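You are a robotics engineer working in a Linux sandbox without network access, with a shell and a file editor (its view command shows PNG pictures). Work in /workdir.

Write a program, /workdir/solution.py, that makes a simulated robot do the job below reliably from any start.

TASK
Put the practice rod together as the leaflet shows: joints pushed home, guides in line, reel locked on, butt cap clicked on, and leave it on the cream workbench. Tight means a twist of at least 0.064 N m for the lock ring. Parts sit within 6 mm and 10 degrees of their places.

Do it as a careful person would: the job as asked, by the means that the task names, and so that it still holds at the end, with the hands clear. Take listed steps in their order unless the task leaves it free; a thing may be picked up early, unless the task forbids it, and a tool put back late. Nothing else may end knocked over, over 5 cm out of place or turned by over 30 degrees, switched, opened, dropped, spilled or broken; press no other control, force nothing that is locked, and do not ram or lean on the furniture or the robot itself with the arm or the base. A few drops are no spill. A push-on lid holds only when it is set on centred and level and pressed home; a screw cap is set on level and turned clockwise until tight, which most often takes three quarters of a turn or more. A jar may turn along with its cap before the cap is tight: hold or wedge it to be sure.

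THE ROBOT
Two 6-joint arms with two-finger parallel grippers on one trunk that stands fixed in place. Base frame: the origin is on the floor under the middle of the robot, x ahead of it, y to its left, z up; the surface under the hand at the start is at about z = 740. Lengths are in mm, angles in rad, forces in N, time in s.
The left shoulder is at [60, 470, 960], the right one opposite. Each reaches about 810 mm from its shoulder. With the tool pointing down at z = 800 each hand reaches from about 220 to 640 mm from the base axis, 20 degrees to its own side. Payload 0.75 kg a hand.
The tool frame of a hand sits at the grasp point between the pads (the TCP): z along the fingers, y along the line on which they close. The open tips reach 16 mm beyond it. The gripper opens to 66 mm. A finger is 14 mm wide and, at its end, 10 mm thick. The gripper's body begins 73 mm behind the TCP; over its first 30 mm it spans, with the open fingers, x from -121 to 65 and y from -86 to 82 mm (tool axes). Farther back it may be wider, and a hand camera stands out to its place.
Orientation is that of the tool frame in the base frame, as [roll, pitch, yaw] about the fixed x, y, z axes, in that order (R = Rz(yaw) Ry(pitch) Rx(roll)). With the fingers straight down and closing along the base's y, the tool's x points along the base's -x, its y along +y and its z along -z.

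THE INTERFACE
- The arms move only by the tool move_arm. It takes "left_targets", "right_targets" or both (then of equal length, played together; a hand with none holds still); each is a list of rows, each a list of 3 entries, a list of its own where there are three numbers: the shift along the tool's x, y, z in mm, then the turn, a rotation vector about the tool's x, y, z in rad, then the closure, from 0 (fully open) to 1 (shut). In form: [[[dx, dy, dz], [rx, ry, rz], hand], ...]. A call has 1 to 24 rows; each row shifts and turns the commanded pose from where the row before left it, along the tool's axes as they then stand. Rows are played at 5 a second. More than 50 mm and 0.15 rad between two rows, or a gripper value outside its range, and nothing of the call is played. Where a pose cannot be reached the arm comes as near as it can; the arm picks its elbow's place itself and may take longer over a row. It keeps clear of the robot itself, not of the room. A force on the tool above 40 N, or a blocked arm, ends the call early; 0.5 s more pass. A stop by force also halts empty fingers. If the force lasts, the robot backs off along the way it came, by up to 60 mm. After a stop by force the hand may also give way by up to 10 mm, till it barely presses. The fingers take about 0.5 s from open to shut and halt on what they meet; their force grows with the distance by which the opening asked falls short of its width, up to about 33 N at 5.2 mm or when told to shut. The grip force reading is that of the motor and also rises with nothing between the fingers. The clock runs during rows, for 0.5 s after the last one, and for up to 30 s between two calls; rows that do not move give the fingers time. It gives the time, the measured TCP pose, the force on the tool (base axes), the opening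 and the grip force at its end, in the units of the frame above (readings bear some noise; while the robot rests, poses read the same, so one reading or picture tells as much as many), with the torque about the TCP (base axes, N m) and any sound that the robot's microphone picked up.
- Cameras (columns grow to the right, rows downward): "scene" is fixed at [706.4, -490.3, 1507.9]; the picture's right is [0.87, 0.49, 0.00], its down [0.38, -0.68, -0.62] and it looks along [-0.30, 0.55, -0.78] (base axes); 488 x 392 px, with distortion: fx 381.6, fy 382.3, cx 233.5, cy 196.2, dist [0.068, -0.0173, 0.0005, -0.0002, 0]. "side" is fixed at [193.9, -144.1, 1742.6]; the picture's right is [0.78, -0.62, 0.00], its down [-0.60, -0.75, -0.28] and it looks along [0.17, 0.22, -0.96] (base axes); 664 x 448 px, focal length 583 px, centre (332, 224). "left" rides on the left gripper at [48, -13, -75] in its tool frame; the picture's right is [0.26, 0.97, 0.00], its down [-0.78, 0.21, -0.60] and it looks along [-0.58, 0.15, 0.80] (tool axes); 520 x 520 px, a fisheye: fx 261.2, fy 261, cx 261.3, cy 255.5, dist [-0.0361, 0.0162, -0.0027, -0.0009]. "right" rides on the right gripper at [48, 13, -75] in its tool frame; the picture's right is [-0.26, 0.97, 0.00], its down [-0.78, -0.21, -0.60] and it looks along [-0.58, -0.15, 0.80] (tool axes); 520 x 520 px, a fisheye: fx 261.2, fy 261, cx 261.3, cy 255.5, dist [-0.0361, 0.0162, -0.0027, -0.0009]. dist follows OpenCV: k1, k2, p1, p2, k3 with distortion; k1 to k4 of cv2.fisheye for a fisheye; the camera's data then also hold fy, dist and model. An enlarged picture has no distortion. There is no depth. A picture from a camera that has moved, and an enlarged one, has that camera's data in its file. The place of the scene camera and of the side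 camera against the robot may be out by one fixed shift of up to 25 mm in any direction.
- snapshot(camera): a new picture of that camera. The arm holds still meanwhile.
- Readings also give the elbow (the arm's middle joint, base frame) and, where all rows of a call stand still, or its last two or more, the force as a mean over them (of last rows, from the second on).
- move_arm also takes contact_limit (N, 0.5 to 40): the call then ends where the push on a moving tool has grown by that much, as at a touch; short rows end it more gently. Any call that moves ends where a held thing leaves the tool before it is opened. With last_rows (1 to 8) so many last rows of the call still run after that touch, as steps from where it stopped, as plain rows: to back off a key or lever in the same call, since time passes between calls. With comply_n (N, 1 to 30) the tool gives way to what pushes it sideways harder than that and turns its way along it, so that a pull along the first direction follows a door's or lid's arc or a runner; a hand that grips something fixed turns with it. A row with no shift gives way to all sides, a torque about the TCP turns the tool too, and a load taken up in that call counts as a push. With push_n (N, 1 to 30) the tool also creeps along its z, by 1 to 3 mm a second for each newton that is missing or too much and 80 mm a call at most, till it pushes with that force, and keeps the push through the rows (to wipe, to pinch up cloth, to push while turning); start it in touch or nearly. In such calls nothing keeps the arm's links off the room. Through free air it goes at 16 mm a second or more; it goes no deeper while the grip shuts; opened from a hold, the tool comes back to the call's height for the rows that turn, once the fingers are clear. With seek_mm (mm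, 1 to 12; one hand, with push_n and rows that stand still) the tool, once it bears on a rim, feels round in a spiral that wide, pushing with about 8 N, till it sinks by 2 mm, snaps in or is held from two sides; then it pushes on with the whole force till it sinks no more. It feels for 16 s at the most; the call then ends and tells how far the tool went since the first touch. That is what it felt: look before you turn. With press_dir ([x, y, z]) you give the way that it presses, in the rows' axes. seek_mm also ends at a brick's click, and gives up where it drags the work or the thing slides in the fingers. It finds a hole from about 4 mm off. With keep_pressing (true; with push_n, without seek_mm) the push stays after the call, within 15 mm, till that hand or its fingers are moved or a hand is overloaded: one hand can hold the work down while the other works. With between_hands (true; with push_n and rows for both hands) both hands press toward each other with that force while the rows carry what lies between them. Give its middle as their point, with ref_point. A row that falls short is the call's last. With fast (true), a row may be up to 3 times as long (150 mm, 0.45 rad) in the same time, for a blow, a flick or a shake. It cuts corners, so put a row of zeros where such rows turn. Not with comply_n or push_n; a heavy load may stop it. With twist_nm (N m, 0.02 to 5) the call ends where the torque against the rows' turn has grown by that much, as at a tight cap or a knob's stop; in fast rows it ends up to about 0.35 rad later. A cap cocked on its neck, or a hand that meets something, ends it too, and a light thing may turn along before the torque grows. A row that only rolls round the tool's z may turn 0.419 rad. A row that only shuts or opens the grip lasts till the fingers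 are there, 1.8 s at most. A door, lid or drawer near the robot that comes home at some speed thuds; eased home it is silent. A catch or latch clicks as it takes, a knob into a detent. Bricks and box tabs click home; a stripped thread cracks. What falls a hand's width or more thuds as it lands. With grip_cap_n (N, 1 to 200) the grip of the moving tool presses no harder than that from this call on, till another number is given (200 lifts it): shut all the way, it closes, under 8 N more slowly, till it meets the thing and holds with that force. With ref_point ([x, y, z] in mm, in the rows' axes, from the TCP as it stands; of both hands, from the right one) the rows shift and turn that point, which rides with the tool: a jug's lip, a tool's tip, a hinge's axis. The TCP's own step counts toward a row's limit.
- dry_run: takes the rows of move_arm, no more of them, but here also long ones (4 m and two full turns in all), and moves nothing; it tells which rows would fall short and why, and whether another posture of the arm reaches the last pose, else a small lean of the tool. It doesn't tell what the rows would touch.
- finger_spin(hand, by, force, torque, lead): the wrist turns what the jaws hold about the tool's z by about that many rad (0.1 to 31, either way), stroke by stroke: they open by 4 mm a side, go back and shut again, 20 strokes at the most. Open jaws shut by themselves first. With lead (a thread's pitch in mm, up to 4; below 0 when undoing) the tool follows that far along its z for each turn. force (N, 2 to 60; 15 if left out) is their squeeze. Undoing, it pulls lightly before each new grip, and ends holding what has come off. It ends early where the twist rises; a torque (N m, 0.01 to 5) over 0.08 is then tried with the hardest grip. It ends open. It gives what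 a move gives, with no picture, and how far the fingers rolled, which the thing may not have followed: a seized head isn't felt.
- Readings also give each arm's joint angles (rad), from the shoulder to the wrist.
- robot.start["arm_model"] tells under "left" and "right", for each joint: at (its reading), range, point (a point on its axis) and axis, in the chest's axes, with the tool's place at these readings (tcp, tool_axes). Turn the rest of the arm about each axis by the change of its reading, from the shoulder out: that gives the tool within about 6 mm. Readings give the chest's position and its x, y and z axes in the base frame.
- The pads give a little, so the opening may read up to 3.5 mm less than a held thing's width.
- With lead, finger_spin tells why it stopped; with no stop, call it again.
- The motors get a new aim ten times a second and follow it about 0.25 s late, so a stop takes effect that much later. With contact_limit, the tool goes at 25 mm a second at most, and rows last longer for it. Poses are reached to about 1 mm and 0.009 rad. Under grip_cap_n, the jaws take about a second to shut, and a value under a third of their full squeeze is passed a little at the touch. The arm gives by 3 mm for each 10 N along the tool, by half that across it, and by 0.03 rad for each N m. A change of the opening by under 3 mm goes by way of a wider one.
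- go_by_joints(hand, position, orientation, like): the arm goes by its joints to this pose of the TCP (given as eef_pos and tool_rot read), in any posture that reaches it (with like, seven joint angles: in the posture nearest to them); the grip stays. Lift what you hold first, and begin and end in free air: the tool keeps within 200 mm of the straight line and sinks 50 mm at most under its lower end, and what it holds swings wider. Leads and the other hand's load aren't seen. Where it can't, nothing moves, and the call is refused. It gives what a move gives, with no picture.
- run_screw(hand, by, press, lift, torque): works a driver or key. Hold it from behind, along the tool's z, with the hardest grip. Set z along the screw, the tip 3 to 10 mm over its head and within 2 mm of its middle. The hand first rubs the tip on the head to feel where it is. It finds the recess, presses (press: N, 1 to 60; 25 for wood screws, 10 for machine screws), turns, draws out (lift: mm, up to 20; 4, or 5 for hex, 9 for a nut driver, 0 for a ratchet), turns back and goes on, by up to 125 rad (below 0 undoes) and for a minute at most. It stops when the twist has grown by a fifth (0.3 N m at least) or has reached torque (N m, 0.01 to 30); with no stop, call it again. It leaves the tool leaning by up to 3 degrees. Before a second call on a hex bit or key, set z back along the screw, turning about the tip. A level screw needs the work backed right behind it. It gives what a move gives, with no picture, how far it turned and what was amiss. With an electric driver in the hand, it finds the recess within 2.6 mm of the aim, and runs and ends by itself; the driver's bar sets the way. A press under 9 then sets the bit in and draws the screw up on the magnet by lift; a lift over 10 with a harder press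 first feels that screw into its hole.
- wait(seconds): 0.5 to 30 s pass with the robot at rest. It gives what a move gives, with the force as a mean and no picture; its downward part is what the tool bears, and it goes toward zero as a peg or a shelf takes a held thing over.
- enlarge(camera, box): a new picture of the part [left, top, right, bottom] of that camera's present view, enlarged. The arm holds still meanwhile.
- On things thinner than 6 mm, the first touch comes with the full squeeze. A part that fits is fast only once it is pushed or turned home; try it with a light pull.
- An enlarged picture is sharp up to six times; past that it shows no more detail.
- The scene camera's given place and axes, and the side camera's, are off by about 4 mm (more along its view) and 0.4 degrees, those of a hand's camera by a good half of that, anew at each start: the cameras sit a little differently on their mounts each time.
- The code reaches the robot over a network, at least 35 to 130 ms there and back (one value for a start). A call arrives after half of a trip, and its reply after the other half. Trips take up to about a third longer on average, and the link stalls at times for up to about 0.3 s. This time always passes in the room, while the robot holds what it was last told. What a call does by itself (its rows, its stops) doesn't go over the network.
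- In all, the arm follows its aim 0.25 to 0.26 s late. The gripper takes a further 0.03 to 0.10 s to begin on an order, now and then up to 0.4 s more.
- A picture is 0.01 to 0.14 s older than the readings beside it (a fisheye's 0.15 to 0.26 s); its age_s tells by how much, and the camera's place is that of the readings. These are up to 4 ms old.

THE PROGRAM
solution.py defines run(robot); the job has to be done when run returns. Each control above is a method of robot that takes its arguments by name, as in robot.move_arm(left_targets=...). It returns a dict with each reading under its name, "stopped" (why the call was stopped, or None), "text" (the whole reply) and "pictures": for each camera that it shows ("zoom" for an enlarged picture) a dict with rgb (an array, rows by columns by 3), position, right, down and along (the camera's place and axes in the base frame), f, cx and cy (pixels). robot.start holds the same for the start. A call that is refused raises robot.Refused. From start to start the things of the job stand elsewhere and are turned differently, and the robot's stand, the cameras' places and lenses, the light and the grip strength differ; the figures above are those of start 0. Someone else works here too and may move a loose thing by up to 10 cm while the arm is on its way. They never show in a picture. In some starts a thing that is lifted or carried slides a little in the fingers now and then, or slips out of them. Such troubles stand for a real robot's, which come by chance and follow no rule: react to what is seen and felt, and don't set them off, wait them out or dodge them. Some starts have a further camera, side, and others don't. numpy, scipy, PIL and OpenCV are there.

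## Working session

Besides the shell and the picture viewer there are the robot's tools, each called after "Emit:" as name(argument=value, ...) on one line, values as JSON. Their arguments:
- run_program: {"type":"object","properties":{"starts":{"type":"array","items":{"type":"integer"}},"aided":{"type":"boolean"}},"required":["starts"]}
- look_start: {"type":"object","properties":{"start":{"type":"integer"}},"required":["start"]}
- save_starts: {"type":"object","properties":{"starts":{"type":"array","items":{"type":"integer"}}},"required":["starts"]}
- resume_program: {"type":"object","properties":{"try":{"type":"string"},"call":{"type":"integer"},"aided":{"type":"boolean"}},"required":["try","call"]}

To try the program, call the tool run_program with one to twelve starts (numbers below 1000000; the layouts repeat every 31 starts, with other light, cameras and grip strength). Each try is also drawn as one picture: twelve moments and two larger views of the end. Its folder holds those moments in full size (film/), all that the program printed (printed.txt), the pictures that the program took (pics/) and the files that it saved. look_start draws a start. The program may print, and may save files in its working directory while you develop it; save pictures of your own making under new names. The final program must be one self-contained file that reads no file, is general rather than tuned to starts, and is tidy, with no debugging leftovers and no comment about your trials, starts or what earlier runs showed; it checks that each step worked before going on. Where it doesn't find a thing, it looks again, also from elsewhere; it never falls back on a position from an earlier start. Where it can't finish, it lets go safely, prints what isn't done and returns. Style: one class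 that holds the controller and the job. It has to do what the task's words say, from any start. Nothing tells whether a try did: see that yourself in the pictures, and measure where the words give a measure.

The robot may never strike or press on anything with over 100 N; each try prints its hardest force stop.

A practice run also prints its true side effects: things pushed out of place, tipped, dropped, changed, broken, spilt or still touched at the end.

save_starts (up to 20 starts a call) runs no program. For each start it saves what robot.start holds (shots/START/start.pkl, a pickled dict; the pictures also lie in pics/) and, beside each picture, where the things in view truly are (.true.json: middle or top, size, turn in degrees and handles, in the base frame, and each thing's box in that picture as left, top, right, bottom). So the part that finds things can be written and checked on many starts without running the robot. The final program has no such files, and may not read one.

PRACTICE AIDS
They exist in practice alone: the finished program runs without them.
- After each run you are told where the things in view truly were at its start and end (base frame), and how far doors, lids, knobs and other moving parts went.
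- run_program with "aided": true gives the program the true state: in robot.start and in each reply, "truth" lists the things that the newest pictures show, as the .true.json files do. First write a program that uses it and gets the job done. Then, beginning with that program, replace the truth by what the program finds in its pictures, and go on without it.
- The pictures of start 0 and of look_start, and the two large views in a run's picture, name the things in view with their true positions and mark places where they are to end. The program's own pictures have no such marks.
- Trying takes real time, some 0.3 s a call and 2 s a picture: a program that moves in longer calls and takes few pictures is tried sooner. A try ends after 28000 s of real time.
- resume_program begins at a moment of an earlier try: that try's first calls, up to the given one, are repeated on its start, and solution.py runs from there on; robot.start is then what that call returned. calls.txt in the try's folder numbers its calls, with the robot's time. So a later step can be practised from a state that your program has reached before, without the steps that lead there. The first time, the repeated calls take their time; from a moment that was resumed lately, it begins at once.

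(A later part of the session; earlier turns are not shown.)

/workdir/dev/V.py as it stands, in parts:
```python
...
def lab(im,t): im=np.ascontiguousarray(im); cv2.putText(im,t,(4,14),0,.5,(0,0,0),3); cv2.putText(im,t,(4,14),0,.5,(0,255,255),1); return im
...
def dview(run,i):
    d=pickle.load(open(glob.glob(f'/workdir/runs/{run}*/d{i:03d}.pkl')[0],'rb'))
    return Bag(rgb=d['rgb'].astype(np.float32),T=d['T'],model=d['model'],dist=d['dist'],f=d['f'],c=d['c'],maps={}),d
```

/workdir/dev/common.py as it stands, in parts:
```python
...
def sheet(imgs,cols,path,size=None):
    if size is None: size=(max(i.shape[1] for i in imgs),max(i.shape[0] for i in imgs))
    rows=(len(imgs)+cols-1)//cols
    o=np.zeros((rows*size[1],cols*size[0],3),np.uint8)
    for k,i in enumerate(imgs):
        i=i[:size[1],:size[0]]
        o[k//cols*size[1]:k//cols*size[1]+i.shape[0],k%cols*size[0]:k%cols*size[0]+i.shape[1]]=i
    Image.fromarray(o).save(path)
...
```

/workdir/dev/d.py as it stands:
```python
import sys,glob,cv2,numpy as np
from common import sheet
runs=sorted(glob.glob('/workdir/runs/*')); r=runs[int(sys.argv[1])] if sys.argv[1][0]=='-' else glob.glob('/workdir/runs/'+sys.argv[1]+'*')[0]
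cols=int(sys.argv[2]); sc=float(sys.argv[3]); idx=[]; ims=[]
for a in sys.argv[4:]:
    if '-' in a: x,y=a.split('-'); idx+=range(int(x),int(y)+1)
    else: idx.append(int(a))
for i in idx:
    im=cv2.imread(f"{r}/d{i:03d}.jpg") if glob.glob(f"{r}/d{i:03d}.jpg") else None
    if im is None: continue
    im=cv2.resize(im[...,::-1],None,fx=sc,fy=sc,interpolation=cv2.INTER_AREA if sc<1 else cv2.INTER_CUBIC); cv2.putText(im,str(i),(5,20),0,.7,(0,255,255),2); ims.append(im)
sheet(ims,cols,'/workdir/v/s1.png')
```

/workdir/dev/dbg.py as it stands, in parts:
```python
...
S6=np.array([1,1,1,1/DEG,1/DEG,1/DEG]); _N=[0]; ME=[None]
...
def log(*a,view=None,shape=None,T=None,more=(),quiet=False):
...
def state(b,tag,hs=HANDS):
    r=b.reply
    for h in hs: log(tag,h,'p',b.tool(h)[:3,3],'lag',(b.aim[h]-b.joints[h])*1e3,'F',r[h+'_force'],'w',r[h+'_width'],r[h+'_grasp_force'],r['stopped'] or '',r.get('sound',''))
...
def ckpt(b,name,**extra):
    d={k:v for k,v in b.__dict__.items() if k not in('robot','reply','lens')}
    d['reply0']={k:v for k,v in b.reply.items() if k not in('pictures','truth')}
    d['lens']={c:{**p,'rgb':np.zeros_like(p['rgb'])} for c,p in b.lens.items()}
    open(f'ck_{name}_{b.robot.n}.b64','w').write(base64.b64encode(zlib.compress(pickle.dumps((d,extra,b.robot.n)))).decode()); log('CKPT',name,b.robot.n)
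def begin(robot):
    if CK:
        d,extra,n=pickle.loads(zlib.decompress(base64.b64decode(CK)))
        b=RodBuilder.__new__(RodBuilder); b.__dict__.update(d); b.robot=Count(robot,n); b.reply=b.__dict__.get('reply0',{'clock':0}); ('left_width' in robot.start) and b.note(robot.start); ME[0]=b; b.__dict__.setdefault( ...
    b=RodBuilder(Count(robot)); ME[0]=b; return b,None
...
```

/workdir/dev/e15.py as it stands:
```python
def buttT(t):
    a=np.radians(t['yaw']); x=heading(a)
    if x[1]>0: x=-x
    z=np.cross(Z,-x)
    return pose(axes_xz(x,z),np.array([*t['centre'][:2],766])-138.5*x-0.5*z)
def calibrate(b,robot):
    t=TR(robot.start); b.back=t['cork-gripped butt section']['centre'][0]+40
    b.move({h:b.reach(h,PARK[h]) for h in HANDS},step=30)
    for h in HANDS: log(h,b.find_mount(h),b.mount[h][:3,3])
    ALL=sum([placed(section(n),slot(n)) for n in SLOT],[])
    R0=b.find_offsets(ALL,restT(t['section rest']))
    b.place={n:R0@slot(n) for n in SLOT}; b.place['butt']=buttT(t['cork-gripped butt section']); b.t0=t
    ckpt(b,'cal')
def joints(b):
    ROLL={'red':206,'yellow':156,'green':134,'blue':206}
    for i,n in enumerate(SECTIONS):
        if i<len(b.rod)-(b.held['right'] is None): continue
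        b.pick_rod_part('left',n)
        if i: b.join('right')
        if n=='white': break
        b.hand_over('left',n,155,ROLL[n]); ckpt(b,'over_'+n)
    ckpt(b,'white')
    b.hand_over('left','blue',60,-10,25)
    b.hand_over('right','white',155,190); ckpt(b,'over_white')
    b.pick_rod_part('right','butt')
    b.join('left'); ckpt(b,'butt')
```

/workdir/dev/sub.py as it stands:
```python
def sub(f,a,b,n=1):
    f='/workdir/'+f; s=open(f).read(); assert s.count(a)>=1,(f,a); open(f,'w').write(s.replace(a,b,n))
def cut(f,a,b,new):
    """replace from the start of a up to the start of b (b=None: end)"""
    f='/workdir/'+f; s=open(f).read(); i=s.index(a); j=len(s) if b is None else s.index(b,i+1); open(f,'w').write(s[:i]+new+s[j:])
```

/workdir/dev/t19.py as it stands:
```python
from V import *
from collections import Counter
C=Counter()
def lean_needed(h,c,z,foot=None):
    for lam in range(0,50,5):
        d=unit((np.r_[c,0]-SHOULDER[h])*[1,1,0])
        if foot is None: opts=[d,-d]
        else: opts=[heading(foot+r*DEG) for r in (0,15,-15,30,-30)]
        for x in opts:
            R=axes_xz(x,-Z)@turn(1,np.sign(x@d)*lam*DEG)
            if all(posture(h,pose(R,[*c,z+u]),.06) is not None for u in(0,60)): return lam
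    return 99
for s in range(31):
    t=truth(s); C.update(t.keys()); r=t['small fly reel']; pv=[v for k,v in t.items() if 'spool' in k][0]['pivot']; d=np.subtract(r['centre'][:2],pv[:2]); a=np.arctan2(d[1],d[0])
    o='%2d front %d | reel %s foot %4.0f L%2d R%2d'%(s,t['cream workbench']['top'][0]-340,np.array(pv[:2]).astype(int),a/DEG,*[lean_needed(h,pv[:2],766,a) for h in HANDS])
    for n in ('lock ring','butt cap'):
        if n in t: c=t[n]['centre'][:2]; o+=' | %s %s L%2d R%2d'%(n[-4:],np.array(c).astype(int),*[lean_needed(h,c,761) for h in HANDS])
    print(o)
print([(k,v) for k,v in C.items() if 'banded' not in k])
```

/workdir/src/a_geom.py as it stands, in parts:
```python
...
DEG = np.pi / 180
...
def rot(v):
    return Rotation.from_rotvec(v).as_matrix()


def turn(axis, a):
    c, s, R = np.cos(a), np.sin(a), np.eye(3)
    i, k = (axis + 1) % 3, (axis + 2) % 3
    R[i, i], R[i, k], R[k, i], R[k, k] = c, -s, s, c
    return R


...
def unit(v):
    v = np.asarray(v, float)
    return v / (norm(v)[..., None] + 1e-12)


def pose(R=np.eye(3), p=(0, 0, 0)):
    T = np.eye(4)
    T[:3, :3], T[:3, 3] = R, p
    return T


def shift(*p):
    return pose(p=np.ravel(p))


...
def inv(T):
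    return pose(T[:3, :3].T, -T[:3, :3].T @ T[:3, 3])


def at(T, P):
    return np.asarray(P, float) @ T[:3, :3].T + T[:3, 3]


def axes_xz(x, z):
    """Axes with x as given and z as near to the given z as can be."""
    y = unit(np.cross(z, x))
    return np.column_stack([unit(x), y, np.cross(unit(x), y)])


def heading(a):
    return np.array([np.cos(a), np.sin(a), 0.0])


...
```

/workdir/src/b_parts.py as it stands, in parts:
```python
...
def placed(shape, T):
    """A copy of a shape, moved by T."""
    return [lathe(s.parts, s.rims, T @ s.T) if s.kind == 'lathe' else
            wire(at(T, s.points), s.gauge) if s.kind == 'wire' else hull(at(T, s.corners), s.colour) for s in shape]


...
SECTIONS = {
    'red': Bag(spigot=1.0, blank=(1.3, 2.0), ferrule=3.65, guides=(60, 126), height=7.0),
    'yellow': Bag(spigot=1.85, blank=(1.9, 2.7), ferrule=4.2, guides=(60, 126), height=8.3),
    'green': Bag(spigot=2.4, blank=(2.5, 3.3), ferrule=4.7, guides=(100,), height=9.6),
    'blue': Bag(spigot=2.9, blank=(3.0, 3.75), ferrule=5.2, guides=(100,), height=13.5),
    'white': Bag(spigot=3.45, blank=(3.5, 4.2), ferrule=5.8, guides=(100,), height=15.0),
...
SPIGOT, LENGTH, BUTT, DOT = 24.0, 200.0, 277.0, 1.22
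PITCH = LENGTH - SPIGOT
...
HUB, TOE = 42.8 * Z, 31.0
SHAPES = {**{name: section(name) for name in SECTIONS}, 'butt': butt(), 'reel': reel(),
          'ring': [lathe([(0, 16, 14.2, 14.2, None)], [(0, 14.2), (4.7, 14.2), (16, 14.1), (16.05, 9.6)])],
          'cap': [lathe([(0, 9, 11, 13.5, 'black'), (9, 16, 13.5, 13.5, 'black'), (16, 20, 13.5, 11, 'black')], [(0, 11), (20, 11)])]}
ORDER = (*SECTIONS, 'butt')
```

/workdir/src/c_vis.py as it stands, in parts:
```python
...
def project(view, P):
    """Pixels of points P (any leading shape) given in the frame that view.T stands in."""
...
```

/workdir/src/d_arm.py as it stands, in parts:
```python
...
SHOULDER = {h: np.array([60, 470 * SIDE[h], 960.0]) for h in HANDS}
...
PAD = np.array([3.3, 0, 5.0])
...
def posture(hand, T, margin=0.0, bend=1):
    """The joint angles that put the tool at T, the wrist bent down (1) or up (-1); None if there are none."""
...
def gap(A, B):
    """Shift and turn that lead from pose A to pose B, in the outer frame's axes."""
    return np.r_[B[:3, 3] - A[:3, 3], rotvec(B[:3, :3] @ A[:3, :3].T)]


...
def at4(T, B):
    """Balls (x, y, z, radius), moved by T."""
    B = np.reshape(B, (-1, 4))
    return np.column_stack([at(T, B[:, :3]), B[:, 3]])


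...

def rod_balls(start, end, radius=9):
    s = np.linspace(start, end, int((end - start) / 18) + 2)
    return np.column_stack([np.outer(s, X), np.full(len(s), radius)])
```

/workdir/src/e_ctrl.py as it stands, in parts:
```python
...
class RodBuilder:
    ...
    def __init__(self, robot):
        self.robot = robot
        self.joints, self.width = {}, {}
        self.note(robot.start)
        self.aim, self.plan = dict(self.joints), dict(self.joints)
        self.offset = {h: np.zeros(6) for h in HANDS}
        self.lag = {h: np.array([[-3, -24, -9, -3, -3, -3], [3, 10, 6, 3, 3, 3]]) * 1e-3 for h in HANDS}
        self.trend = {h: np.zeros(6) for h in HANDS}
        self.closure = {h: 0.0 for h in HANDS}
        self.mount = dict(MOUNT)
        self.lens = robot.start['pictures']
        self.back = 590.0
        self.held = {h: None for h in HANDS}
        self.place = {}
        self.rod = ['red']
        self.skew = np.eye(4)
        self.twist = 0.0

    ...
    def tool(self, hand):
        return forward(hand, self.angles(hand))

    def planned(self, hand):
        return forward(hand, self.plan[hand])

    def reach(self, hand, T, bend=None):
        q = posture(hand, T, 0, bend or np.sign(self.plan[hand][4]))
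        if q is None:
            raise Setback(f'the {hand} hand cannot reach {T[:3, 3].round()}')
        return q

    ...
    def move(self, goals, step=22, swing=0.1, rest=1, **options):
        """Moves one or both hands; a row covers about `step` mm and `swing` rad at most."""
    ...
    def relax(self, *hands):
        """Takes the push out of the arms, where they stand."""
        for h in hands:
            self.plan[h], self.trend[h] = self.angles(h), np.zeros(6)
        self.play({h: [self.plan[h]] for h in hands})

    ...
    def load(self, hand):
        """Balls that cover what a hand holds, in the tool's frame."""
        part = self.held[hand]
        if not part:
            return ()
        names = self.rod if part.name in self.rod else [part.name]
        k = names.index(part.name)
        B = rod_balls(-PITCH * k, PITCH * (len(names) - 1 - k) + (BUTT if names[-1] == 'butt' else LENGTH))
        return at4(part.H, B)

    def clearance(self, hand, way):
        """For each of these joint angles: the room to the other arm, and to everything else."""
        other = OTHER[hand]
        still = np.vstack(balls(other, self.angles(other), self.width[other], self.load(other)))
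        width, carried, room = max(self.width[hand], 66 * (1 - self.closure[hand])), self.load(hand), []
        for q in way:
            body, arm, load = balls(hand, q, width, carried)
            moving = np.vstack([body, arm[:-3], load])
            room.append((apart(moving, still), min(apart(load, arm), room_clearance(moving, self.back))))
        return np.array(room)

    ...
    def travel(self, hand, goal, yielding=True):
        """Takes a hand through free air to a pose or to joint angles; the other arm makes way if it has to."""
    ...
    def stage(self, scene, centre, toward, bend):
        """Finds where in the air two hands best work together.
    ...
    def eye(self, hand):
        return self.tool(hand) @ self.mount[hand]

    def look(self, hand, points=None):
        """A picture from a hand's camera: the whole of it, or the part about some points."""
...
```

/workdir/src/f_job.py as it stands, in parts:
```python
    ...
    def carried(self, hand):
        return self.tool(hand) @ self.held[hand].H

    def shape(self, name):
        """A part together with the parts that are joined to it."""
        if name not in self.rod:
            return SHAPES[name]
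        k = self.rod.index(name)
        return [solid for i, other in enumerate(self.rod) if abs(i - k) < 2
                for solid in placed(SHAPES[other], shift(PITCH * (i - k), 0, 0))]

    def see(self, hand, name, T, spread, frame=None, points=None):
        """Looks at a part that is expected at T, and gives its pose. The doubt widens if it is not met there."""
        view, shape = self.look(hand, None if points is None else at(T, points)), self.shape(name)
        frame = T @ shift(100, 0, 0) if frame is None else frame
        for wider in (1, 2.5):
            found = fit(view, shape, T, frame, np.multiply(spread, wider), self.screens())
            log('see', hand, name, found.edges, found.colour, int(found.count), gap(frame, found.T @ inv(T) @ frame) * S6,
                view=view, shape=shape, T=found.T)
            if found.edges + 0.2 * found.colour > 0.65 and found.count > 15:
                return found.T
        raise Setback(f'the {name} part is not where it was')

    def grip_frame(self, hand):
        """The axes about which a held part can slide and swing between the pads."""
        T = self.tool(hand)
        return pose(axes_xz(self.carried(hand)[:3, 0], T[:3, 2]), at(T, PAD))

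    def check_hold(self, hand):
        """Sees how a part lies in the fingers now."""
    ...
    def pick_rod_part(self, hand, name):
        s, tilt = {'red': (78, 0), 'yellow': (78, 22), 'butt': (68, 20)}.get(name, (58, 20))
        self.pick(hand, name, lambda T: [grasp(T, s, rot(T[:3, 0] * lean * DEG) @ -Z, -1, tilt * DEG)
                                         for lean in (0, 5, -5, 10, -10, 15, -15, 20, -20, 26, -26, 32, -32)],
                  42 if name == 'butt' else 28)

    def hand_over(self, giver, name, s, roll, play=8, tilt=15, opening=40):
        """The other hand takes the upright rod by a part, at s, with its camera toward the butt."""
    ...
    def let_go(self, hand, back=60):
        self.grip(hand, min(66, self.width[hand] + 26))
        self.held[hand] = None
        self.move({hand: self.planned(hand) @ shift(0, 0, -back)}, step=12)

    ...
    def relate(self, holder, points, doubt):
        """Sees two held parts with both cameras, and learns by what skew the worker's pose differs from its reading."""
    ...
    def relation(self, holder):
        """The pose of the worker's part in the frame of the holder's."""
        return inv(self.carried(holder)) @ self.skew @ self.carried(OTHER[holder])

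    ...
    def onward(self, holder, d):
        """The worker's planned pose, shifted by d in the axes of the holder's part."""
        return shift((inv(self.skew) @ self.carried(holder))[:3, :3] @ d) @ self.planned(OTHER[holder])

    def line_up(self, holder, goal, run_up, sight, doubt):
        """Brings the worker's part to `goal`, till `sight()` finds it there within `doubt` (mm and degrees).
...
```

View /workdir/v/s1.png

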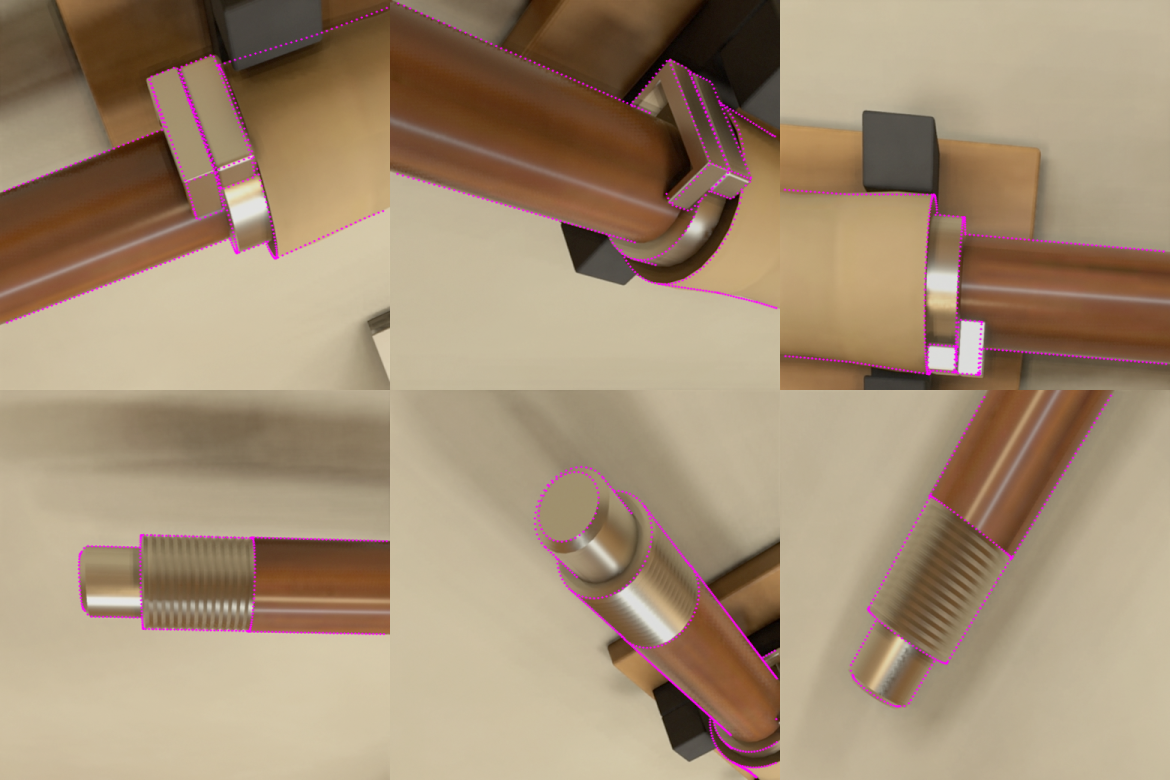

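```bash
cd /workdir/dev
python3 - <<'E'
from sub import *
cut('src/e_ctrl.py',"        names = self.rod if part.name in self.rod else [part.name]","    def clearance","""        if part.name not in self.rod:
            return at4(part.H, BULK[part.name])
        k = self.rod.index(part.name)
        B = [at4(shift(PITCH * (i - k), 0, 0), BULK[name]) for i, name in enumerate(self.rod)]
        return at4(part.H, np.vstack(B + [at4(T, BULK[name]) for name, T in self.fitted.items()]))

""")
sub('src/e_ctrl.py',"        self.rod = ['red']\n","        self.rod, self.fitted = ['red'], {}\n")
cut('src/d_arm.py',"def rod_balls",None,"""BULK = {**{name: np.array([(s, 0, 0, 9) for s in np.linspace(0, LENGTH, 11)]) for name in SECTIONS},
        'butt': np.array([(s, 0, 0, 12) for s in np.linspace(0, BUTT, 16)]),
        'reel': np.array([(0, 3, 43, 34), (-22, 0, 2, 10), (22, 0, 2, 10), (0, 22, 43, 22)], float),
        'ring': np.array([(8, 0, 0, 16.0)]), 'cap': np.array([(10, 0, 0, 15.0)])}
""")
cut('src/f_job.py',"        k = self.rod.index(name)\n        return [solid","    def see","""        k = self.rod.index(name)
        parts = {other: shift(PITCH * (i - k), 0, 0) for i, other in enumerate(self.rod) if abs(i - k) < 2}
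        return [solid for other, T in {**parts, **self.fitted}.items() for solid in placed(SHAPES[other], T)]

""")
sub('src/f_job.py',"frame = T @ shift(100, 0, 0) if frame is None else frame","frame = T @ shift(BULK[name][:, :3].mean(0)) if frame is None else frame")
sub('src/f_job.py',"""        return pose(axes_xz(self.carried(hand)[:3, 0], T[:3, 2]), at(T, PAD))""","""        x = (self.carried(hand) if self.held[hand].name in ORDER else T)[:3, 0]
        return pose(axes_xz(x, T[:3, 2]), at(T, PAD))""")
E
cat > e18.py <<'E'
def lying(t):
    r=t['small fly reel']; pv=[v for k,v in t.items() if 'spool' in k][0]['pivot']; d=np.subtract(r['centre'][:2],pv[:2]); z=-heading(np.arctan2(d[1],d[0]))
    return pose(np.column_stack([np.cross(Z,z),Z,z]),np.array([*pv[:2],758])-HUB[2]*z)
def places(b):
    t=b.t0; b.place['reel']=lying(t)
    for n,k in (('ring','lock ring'),('cap','butt cap')): b.place[n]=pose(axes_xz(Z,X),[*t[k]['centre'][:2],740])
def pick_small(b,hand,name):
    T=b.place[name]; core=HUB+3*Y if name=='reel' else np.array([{'ring':15,'cap':16}[name],0,0.])
    def grip(T,yaw,lean):
        x=rot(Z*yaw)@(-T[:3,2]); R=axes_xz(x*[1,1,0],-Z)@turn(1,lean)
        return pose(R,at(T,core)-R@(PAD*[name=='reel',0,1]))
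    d=unit((T[:3,3]-SHOULDER[hand])*[1,1,0])
    opts=[(y*DEG,l*DEG) for l in (0,5,-5,10,-10,15,-15,20,-20,25,-25) for y in ((0,15,-15,30,-30) if name=='reel' else (0,30,-30,60,-60,90,-90,120,-120))]
    o=next(o for o in opts if all(posture(hand,shift(0,0,u)@grip(T,*o),.06) is not None for u in(0,80))); log('grip',np.array(o)/DEG)
    b.closure[hand]=0.; b.travel(hand,b.reach(hand,shift(0,0,75)@grip(T,*o),1))
    F=lambda T: pose(p=at(T,core)); rz=(12 if name=='reel' else .01)
    T=b.see(hand,name,T,(6,6,3,1,1,rz),F(T))
    b.closure[hand]=0 if name=='reel' else 1-44/66
    for k in range(3):
        G=shift(0,0,34 if name=='reel' else 22)@grip(T,*o)
        b.move({hand:G if not k else shift((G[:3,3]-b.tool(hand)[:3,3])*.8)@b.planned(hand)},step=10)
        T=b.see(hand,name,T,(2,2,2,1,1,rz/5),F(T)); e=at(inv(b.tool(hand)),at(T,core)); log('  off',e)
        if abs(e[1])<1: break
    b.move({hand:shift(0,0,grip(T,*o)[2,3]-b.tool(hand)[2,3])@b.planned(hand)},step=6)
    T=b.see(hand,name,T,(1,1,1,1,1,rz/8),F(T))
    H=inv(b.tool(hand))@T; log('   before closing',at(H,core)); b.grip(hand,0,4); state(b,'shut',[hand])
    b.held[hand]=Bag(name=name,H=shift(0,-at(H,core)[1],0)@H)
    b.move({hand:shift(0,0,25)@b.planned(hand)},step=8,rest=0); b.move({hand:shift(0,0,60)@b.planned(hand)})
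    b.check_hold(hand); log('   core',at(b.held[hand].H,core))
SEATED=shift(185+TOE,0,8)
def sight_reel(b,doubt=1):
    b.relate('left',([150*X,250*X+80*Z],[-TOE*X,TOE*X]),doubt); M=b.relation('left'); log('   reel',gap(SEATED,M)*S6); return M
def to_reel(b):
    a,w=b.held['left'],b.held['right']
    poses={'left':[inv(a.H)],'right':[shift(20,0,35)@SEATED@inv(w.H),shift(-15,0,-5)@SEATED@inv(w.H),SEATED@inv(w.H)@shift(0,0,-70)]}
    W,_=b.stage(lambda u:(poses,u*u),190,-Z,{'right':1,'left':-1})
    b.travel('left',W@inv(a.H)); b.check_hold('left')
    b.travel('right',b.carried('left')@poses['right'][0],False); b.check_hold('right'); b.skew=np.eye(4)
    b.move({'right':b.carried('left')@shift(16,0,12)@SEATED@inv(w.H)},step=8)
    sight_reel(b,4); ckpt(b,'nearreel')
def main(robot):
    b,k=begin(robot)
    if not k: calibrate(b,robot)
    places(b); b.rod=['butt']
    b.pick_rod_part('right','butt')
    b.hand_over('right','butt',135,-45,15,15,50); ckpt(b,'cork')
    pick_small(b,'right','reel'); ckpt(b,'reelup')
    to_reel(b)
    b.line_up('left',shift(8,0,1)@SEATED,13*X+3*Z,lambda:sight_reel(b),(4,.7,1.5,2.5,1.5,2)); ckpt(b,'linedreel')
    for i in range(5):
        b.move({'right':b.onward('left',np.array([-5,0,-1.5*(i<2)]))},step=3); state(b,'slide'); sight_reel(b,1.5)
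    ckpt(b,'slid'); b.relax('left','right'); sight_reel(b,1.5)
    b.let_go('right',50); b.fitted['reel']=SEATED; b.check_hold('left'); log(view=b.look('right')); ckpt(b,'reelon')
E
./mk.sh e15.py,e18.py && python3 fake.py 4 1 2>&1 | tail -5; grep -h stage /tmp/fk/log.txt
```

```text
4 ok sim 162 calls 60 cpu 2 stages ['1.63', '1.26'] yield 2
1 ok sim 153 calls 61 cpu 2 stages ['1.52', '0.93'] yield 1
  78.8  stage 1.52 [-0.82 -0.15  0.65  0.13  0.12 -0.34 -0.03] [0.62 0.83 1.19 1.83 1.76 1.15] [-0.63  0.36  1.82  1.46 -0.99 -0.97]
 123.8  stage 0.93 [-0.44  0.15  0.2   0.21  0.14 -0.37  0.1 ] [-0.66  0.32  1.7   1.52 -0.9  -1.14] [0.58 0.74 1.49 1.44 1.66 2.46]
```

Emit:
run_program(starts=[4,1], aided=true)

```text
start 4: the program ran to its end; ended at 207 s after 110 calls; force stops 0; side effects: practice butt is still touched; picture: runs/023_start4/film.png
truly, at the start (base frame, mm): cream workbench top [525.0, 30.0, 740.0], turned -90.0 degrees; red-banded rod section middle [401.0, 310.0, 764.0], turned -95.0 degrees; yellow-banded rod section middle [340.0, 316.0, 764.0], turned 80.0 degrees; green-banded rod section middle [467.0, 298.0, 765.0], turned -98.0 degrees; blue-banded rod section middle [370.0, 312.0, 758.0], turned -8.0 degrees; white-banded rod section middle [445.0, 301.0, 766.0], turned 83.0 degrees; cork-gripped butt section middle [551.0, -153.0, 766.0], turned -94.0 degrees; small fly reel middle [382.0, -2.0, 758.0], turned -177.0 degrees; lock ring middle [411.0, -102.0, 748.0], turned -175.0 degrees; butt cap middle [335.0, -197.0, 750.0], turned 73.0 degrees; blue small fly reel spool middle [378.0, -7.0, 775.0], turned to 0.0 degrees (shut 0.0, open 360.0); blue small fly reel drag knob middle [377.0, -6.0, 743.0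], turned to 0.0 degrees (shut 0.0, open 300.0); section rest middle [404.0, 307.0, 754.0], turned -98.0 degrees; grip rest middle [552.0, -143.0, 752.0], turned -94.0 degrees
truly, at the end (base frame, mm): cream workbench top [525.0, 30.0, 740.0], turned -90.0 degrees; red-banded rod section middle [401.0, 310.0, 764.0], turned -95.0 degrees; yellow-banded rod section middle [340.0, 316.0, 764.0], turned 80.0 degrees; green-banded rod section middle [467.0, 298.0, 765.0], turned -98.0 degrees; blue-banded rod section middle [370.0, 312.0, 758.0], turned -8.0 degrees; white-banded rod section middle [445.0, 301.0, 766.0], turned 83.0 degrees; cork-gripped butt section middle [418.0, 6.0, 1018.0], turned 132.0 degrees; small fly reel middle [542.0, -50.0, 772.0], turned 64.0 degrees; lock ring middle [411.0, -102.0, 748.0], turned -175.0 degrees; butt cap middle [335.0, -197.0, 750.0], turned 73.0 degrees; blue small fly reel spool middle [529.0, -62.0, 769.0], turned to -3.8 degrees (shut 0.0, open 360.0); blue small fly reel drag knob middle [544.0, -34.0, 771.0], turned to 0.0 degrees (shut 0.0, open 300.0); grip rest middle [550.0, -145.0, 752.0], turned -94.0 degrees; leaflet middle [727.0, 46.0, 873.0], turned -82.0 degrees; section rest middle [404.0, 307.0, 754.0], turned -98.0 degrees
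truly, parts that move: blue small fly reel spool turns from 0 (shut) to 360 (open) degrees: 0 at the start, 0 to 0 on the way, 0 at the end; blue small fly reel drag knob turns from 0 (shut) to 300 (open) degrees: 0 at the start, 0 to 0 on the way, 0 at the end; blue small fly reel spool turns from 0 (shut) to 360 (open) degrees: -0 at the start, -0 to -0 on the way, -0 at the end; blue small fly reel drag knob turns from 0 (shut) to 300 (open) degrees: 0 at the start, 0 to 0 on the way, 0 at the end; blue small fly reel spool turns from 0 (shut) to 360 (open) degrees: 0 at the start, 0 to 0 on the way, 0 at the end; blue small fly reel drag knob turns from 0 (shut) to 300 (open) degrees: 0 at the start, 0 to 0 on the way, 0 at the end; blue small fly reel spool turns from 0 (shut) to 360 (open) degrees: 0 at the start, 0 to 0 on the way, 0 at the end; blue small fly reel drag knob turns from 0 (shut) to 300 (open) degrees: 0 at the start, 0 to 0 on the way, 0 at the end
CRASH Setback('the butt part is not where it was')

start 1: the program ran to its end; ended at 172 s after 89 calls; force stops 0; side effects: practice butt is still touched; practice reel is still touched; picture: runs/023_start1/film.png
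truly, at the start (base frame, mm): cream workbench top [525.0, -70.0, 740.0], turned -90.0 degrees; red-banded rod section middle [364.0, 159.0, 764.0], turned -66.0 degrees; yellow-banded rod section middle [307.0, 135.0, 764.0], turned 109.0 degrees; green-banded rod section middle [427.0, 181.0, 765.0], turned -69.0 degrees; blue-banded rod section middle [336.0, 146.0, 758.0], turned 21.0 degrees; white-banded rod section middle [406.0, 173.0, 766.0], turned 112.0 degrees; cork-gripped butt section middle [541.0, -200.0, 766.0], turned -87.0 degrees; small fly reel middle [359.0, -87.0, 758.0], turned 171.0 degrees; lock ring middle [482.0, -82.0, 748.0], turned 64.0 degrees; butt cap middle [562.0, 14.0, 750.0], turned 9.0 degrees; blue small fly reel spool middle [354.0, -91.0, 775.0], turned to 0.0 degrees (shut 0.0, open 360.0); blue small fly reel drag knob middle [353.0, -89.0, 743.0], turned to 0.0 degrees (shut 0.0, open 300.0); section rest middle [367.0, 158.0, 754.0], turned -69.0 degrees; grip rest middle [540.0, -190.0, 752.0], turned -87.0 degrees; leaflet middle [705.0, -82.0, 873.0], turned -92.0 degrees
truly, at the end (base frame, mm): cream workbench top [525.0, -70.0, 740.0], turned -90.0 degrees; red-banded rod section middle [364.0, 159.0, 764.0], turned -66.0 degrees; yellow-banded rod section middle [307.0, 135.0, 764.0], turned 109.0 degrees; green-banded rod section middle [427.0, 181.0, 765.0], turned -69.0 degrees; blue-banded rod section middle [336.0, 146.0, 758.0], turned 21.0 degrees; white-banded rod section middle [406.0, 173.0, 766.0], turned 112.0 degrees; cork-gripped butt section middle [387.0, 18.0, 1020.0], turned 131.0 degrees; small fly reel middle [352.0, -11.0, 931.0], turned 128.0 degrees; lock ring middle [482.0, -82.0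, 748.0], turned 64.0 degrees; butt cap middle [562.0, 14.0, 750.0], turned 9.0 degrees; blue small fly reel spool middle [356.0, -28.0, 930.0], turned to -0.7 degrees (shut 0.0, open 360.0); blue small fly reel drag knob middle [338.0, -2.0, 931.0], turned to 0.0 degrees (shut 0.0, open 300.0); section rest middle [367.0, 158.0, 754.0], turned -69.0 degrees; grip rest middle [538.0, -190.0, 752.0], turned -87.0 degrees; leaflet middle [705.0, -82.0, 873.0], turned -92.0 degrees
truly, parts that move: blue small fly reel spool turns from 0 (shut) to 360 (open) degrees: 0 at the start, 0 to 0 on the way, 0 at the end; blue small fly reel drag knob turns from 0 (shut) to 300 (open) degrees: 0 at the start, 0 to 0 on the way, 0 at the end; blue small fly reel spool turns from 0 (shut) to 360 (open) degrees: -0 at the start, -0 to -0 on the way, -0 at the end; blue small fly reel spool turns from 0 (shut) to 360 (open) degrees: -0 at the start, -0 to -0 on the way, -0 at the end; blue small fly reel spool turns from 0 (shut) to 360 (open) degrees: -0 at the start, -0 to -0 on the way, -0 at the end; blue small fly reel spool turns from 0 (shut) to 360 (open) degrees: -0 at the start, -0 to -0 on the way, -0 at the end; blue small fly reel drag knob turns from 0 (shut) to 300 (open) degrees: 0 at the start, 0 to 0 on the way, 0 at the end; blue small fly reel spool turns from 0 (shut) to 360 (open) degrees: -0.7 at the start, -0.7 to -0.7 on the way, -0.7 at the end
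CRASH Setback('the two parts are not seen together')
```

```bash
cd /workdir && for s in 4 1; do sed -n '/CKPT cal/,$p' runs/023_start$s/log.txt | cut -c1-190 | grep -v "^ *File\|^    \w\|travel" | tail -n +8; echo; done; grep -i "click\|thud\|sound" runs/023_start4/texts.txt | cut -c1-200
```

```text
 111.9 [16] see right butt 0.88 0.36 224 [-0.07  0.19  0.1  -0.03 -0.03 -1.02]
 111.9     held at [65.07 -2.08 -0.52] dir [-0.94  0.03 -0.34] g 89.46 w 17.20
 117.4  bent left [ 0.74  2.19 12.85 -3.07 11.78  1.  ] None
 120.7 [17] see left butt 0.83 0.61 256 [ 1.08 -1.07  0.57 -0.02  0.09 -1.13]
 122.7 [18] see left butt 0.84 0.48 245 [ 0.27  0.39  0.89  0.4  -0.16 -1.21]
 124.8     before closing [141.62  -0.62  -0.39] g -46.14
 130.8 [19] see left butt 0.83 0.32 261 [ 0.09 -0.18  1.05 -0.21 -0.04 -1.33]
 130.8     held at [142.69  -0.73  -0.46] dir [0.96 0.01 0.27] g -47.44 w 24.20
 130.8  CKPT cork 56
 130.8  grip [0. 0.]
 130.8  making way for right
 143.6 [20] see right reel 0.83 0.22 367 [-9.79 -0.08  0.24  0.23  0.25  1.09]
 145.7 [21] see right reel 0.83 0.37 376 [-0.71 -0.4  -1.29 -0.14  0.61  0.05]
 145.7    off [ 0.87  1.24 42.61]
 147.3 [22] see right reel 0.84 0.38 377 [ 0.58  0.07  0.92 -0.17 -0.45 -0.12]
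 147.3    off [ 3.41  0.51 37.47]
 149.7 [23] see right reel 0.75 0.38 382 [ 0.22 -0.18 -0.21  0.02  0.86 -0.15]
 149.7     before closing [3.98 0.91 6.45]
 151.8  shut right p [364.08  -8.51 766.  ] lag [-0.51 13.29  1.91 -2.96  0.37  2.48] F [-1.9, -1.1, 6.3] w 60.70 33.00  
 154.6 [24] see right reel 0.76 0.36 383 [-0.03 -0.03  0.38 -0.09  0.05  0.05]
 154.6     held at [-0.01  4.06 43.46] dir [-0.01  1.    0.01] g 91.33 w 60.70
 154.6     core [3.93 0.01 6.07]
 154.6  CKPT reelup 70
 154.6  stage 1.13 [-0.18  0.02 -0.22 -0.52  0.2  -0.33 -0.02] [-0.63  0.46  1.59  1.53 -1.   -1.25] [0.56 0.76 1.59 1.53 1.64 2.46]
 154.6  making way for left
 158.8 [25] see left butt 0.76 0.27 259 [-0.22  0.52  0.12  0.58  0.31 -0.37]
 158.8     held at [142.78  -0.18  -0.33] dir [0.97 0.01 0.26] g -47.83 w 24.20
 173.9 [26] see right reel 0.66 0.08 382 [-0.19  0.06  0.03  0.23  0.29  0.25]
 173.9     held at [-0.01  4.23 43.35] dir [-0.01  1.    0.02] g 91.61 w 60.70
 176.0 [27] relate [0.82 0.54 0.64 0.87] [326, 145, 597, 316] [-0.09 -0.21 -0.01] [233.57  -2.21  19.86]
 176.0     reel [17.56 -2.26 11.82  0.01  0.12  0.2 ]
 176.0  CKPT nearreel 81
 180.3 [29] relate [0.88 0.53 0.61 0.93] [267, 62, 570, 115] [-0.56 -0.29 -0.27] [227.79   1.26   8.4 ]
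 180.3     reel [11.75  1.3   0.41  0.39 -0.09  0.59]
 184.5 [31] relate [0.85 0.61 0.59 0.81] [168, 219, 548, 316] [-0.    0.47 -0.49] [226.66  -0.5    8.31]
 184.5     reel [10.76 -0.17  0.52  0.69 -0.37 -0.39]
 184.5  CKPT linedreel 89
 187.6  slide left p [ 407.9     7.98 1012.59] lag [ -2.54 -34.54  -6.44  -6.47  -0.67  -6.79] F [5.1, -1.6, -3.1] w 24.20 33.20  
 187.6  slide right p [358.59 -39.98 936.26] lag [ -4.56 -30.75  -9.51   2.03  -1.34   5.47] F [4.5, 3.5, -7.7] w 60.70 33.00  
 187.6 [33] relate [0.89 0.67 0.61 0.79] [176, 92, 570, 169] [ 1.    0.64 -0.47] [221.94  -0.35   8.02]
 187.6     reel [ 5.94 -0.32  0.04  0.34  0.14 -1.24]
 190.6  slide left p [ 408.77    8.19 1013.66] lag [ -3.54 -33.54  -6.44  -2.47  -1.67  -6.79] F [4.6, -1.1, -1.4] w 24.20 32.60  
 190.6  slide right p [360.43 -39.95 938.65] lag [ -2.62 -33.52 -14.77   1.3   -1.29   2.54] F [-3.0, -1.8, -9.3] w 60.70 33.20  
 190.6 [35] relate [0.85 0.68 0.59 0.92] [193, 191, 497, 198] [ 0.07  1.29 -1.09] [221.7   -0.54   8.59]
 190.6     reel [ 5.71 -0.52  0.59  1.02 -0.93 -0.97]
 193.4  slide left p [ 410.04    8.66 1015.79] lag [ -5.54 -31.54  -4.44  -0.47  -1.67  -6.79] F [5.5, -0.5, -1.8] w 24.20 33.00  
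 193.4  slide right p [360.56 -39.87 939.75] lag [ -3.1  -40.58 -14.53   3.96  -0.93   1.4 ] F [-1.1, -0.6, -10.2] w 60.70 33.30  
 193.4 [37] relate [0.9  0.57 0.6  0.86] [204, 119, 598, 206] [ 0.49  1.72 -0.29] [221.78  -0.74   8.57]
 193.4     reel [ 5.8  -0.75  0.55  0.3  -1.02 -1.55]
 196.5  slide left p [ 410.11    8.62 1015.94] lag [ -5.54 -31.54  -4.44   0.53  -1.67  -6.79] F [4.5, -0.9, -0.1] w 24.20 33.10  
 196.5  slide right p [360.73 -39.76 942.3 ] lag [ -3.45 -44.42 -14.72   6.73  -0.67   0.48] F [7.5, 3.6, -13.1] w 60.70 33.30  
 196.5 [39] relate [0.83 0.65 0.59 0.92] [192, 171, 590, 204] [-0.25  1.76 -1.01] [221.67  -0.88   8.98]
 196.5     reel [ 5.68 -0.87  0.98  0.96 -1.5  -1.01]
 199.7  slide left p [ 410.36    8.46 1019.18] lag [ -5.54 -27.54  -2.44   2.53  -1.67  -6.79] F [5.7, -1.1, 0.1] w 24.20 33.20  
 199.7  slide right p [361.45 -40.45 944.42] lag [ -1.86 -48.13 -17.14   9.47  -0.37  -4.35] F [0.4, -0.4, -13.6] w 60.70 32.80  
 199.7 [41] relate [0.9  0.61 0.62 0.85] [202, 226, 592, 219] [-0.53  2.26 -1.13] [221.65  -0.71   9.19]
 199.7     reel [ 5.66 -0.68  1.19  1.08 -2.08 -1.09]
 199.7  CKPT slid 104
 202.2 [43] relate [0.87 0.61 0.62 0.88] [252, 267, 560, 223] [-0.38  2.41 -0.9 ] [221.63  -1.28   9.25]
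 202.2     reel [ 5.62 -1.29  1.22  0.79 -2.12 -1.29]
 206.5 [45] see left butt 0.51 0.20 429 [-0.09  0.46 -0.    0.75 -0.21 -4.85]
 206.5 [46] see left butt 0.49 0.20 444 [  0.03   0.45  -0.02  -0.18  -0.46 -12.04]
 206.5  CRASH Traceback (most recent call last):
         ~~~~^^^^^^^
                                                   ~~~~~~~~~~~~^^^^^^^^
<run_path>.Setback: the butt part is not where it was


 103.5 [16] see right butt 0.89 0.49 221 [-0.12 -0.29 -2.01  2.62  0.72 -1.68]
 103.5     held at [63.56  1.09 -0.54] dir [-0.95  0.03 -0.31] g 88.63 w 17.20
 108.7  bent left [  4.49   1.33  15.85  13.79   7.31 -10.33] None
 111.5 [17] see left butt 0.93 0.54 261 [ 0.73  1.31 -0.96  0.27  0.6  -1.55]
 113.3 [18] see left butt 0.89 0.46 252 [-0.35  0.15  0.23  0.19  0.08  0.32]
 115.3     before closing [141.53  -0.59  -1.93] g -44.43
 121.2 [19] see left butt 0.90 0.33 261 [-0.17 -0.59 -0.79 -0.42 -0.02 -0.52]
 121.2     held at [140.74  -1.74  -1.67] dir [0.96 0.02 0.27] g -44.93 w 24.40
 121.2  CKPT cork 56
 121.2  grip [0. 0.]
 121.2  making way for right
 134.3 [20] see right reel 0.89 0.34 359 [-2.58 -6.31  0.8   0.5   0.15  8.53]
 136.5 [21] see right reel 0.85 0.38 376 [-0.69  0.28 -0.49 -0.33 -0.32 -0.02]
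 136.5    off [ 1.79  1.61 43.27]
 137.9 [22] see right reel 0.85 0.46 357 [ 0.05  0.42 -0.06 -0.26  0.42  0.15]
 137.9    off [ 3.04 -0.26 38.99]
 140.2 [23] see right reel 0.76 0.49 363 [ 0.13 -0.2   0.09  0.17  1.56  0.01]
 140.2     before closing [ 2.38 -0.76  6.02]
 142.2  shut right p [347.5  -97.41 766.16] lag [-0.23 18.31  1.37 -0.74  1.59  2.88] F [-0.2, -0.8, 7.1] w 60.80 21.00  
 144.9 [24] see right reel 0.77 0.42 364 [ 0.29  0.06  0.54 -0.39 -0.3  -0.07]
 144.9     held at [-0.09  3.5  42.2 ] dir [-0.  1.  0.] g 92.06 w 60.80
 144.9     core [2.68 0.09 5.48]
 144.9  CKPT reelup 71
 144.9  stage 0.91 [-0.5   0.21 -0.09  0.1   0.08 -0.32 -0.06] [-0.63  0.38  1.66  1.6  -1.02 -1.17] [0.61 0.72 1.63 1.55 1.55 2.35]
 147.4 [25] see left butt 0.91 0.31 261 [-0.06  0.3   0.05  0.27  0.35 -0.07]
 147.4     held at [140.79  -1.47  -1.54] dir [0.96 0.01 0.27] g -45.11 w 24.30
 161.8 [26] see right reel 0.67 0.14 385 [-1.33  1.47  0.09 -2.81  2.9  -1.11]
 161.8     held at [-0.03  5.47 42.  ] dir [-0.07  1.   -0.01] g 90.88 w 60.70
 163.7 [27] relate [0.93 0.67 0.64 0.87] [348, 309, 594, 320] [1.01 0.18 0.16] [230.94  -2.33  17.58]
 163.7     reel [14.94 -2.33  9.59 -0.17  0.47 -0.95]
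 163.7  CKPT nearreel 81
 167.9 [29] relate [0.92 0.51 0.63 0.88] [254, 236, 592, 162] [0.14 0.38 0.01] [228.89   0.65   9.25]
 167.9     reel [12.9   0.69  1.27 -0.   -0.22 -0.31]
 171.8 [31] relate [0.92 0.49 0.61 0.87] [253, 226, 594, 258] [-0.31  0.12  0.05] [226.74   0.87   9.22]
 171.8 [33] relate [0.92 0.49 0.6  0.88] [253, 226, 594, 263] [-0.31  0.11  0.15] [226.74   0.85   9.2 ]
 171.8  CRASH Traceback (most recent call last):
         ~~~~^^^^^^^
    ~~~~~~~~~^^^^^^^^^^^^^^^^^^^^^^^^^^^^^^^^^^^^^^^^^^^^^^^^^^^^^^^^^^^^^^^^^^^^^^^^^^^^^^^
                      ~~~~~^^
                                                         ~~~~~~~~~~^^^
    ~~~~~~~~^^^^^^^^^^^^^^^^^^^^^^^^^^^^^^^^^^^^^^^^^^^^^^^^^^
<run_path>.Setback: the two parts are not seen together
```

```bash
cd /workdir/dev && cat > t22.py <<'E'
from V import *
ims=[]
run=sys.argv[1]
for i in map(int,sys.argv[2:]):
    v,d=dview(run,i); B=d['fitT'] if i%2 else d['more'][0]
    u=project(v,at(B,[192,0,8])); h=62; u=np.clip(u,h,520-h).astype(int)
    for im in (v.rgb.astype(np.uint8),cv2.imread(glob.glob(f'/workdir/runs/{run}*/d{i:03d}.jpg')[0])[...,::-1]):
        ims.append(lab(cv2.resize((255*(im[u[1]-h:u[1]+h,u[0]-h:u[0]+h]/255)**.7).astype(np.uint8),None,fx=3,fy=3,interpolation=cv2.INTER_CUBIC),str(i)))
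sheet(ims,4,'/workdir/v/s2.png')
E
python3 t22.py 023_start4 31 32 33 34 41 42; python3 d.py 023_start4 3 1 24 33 34
```

```text
(no output)
```

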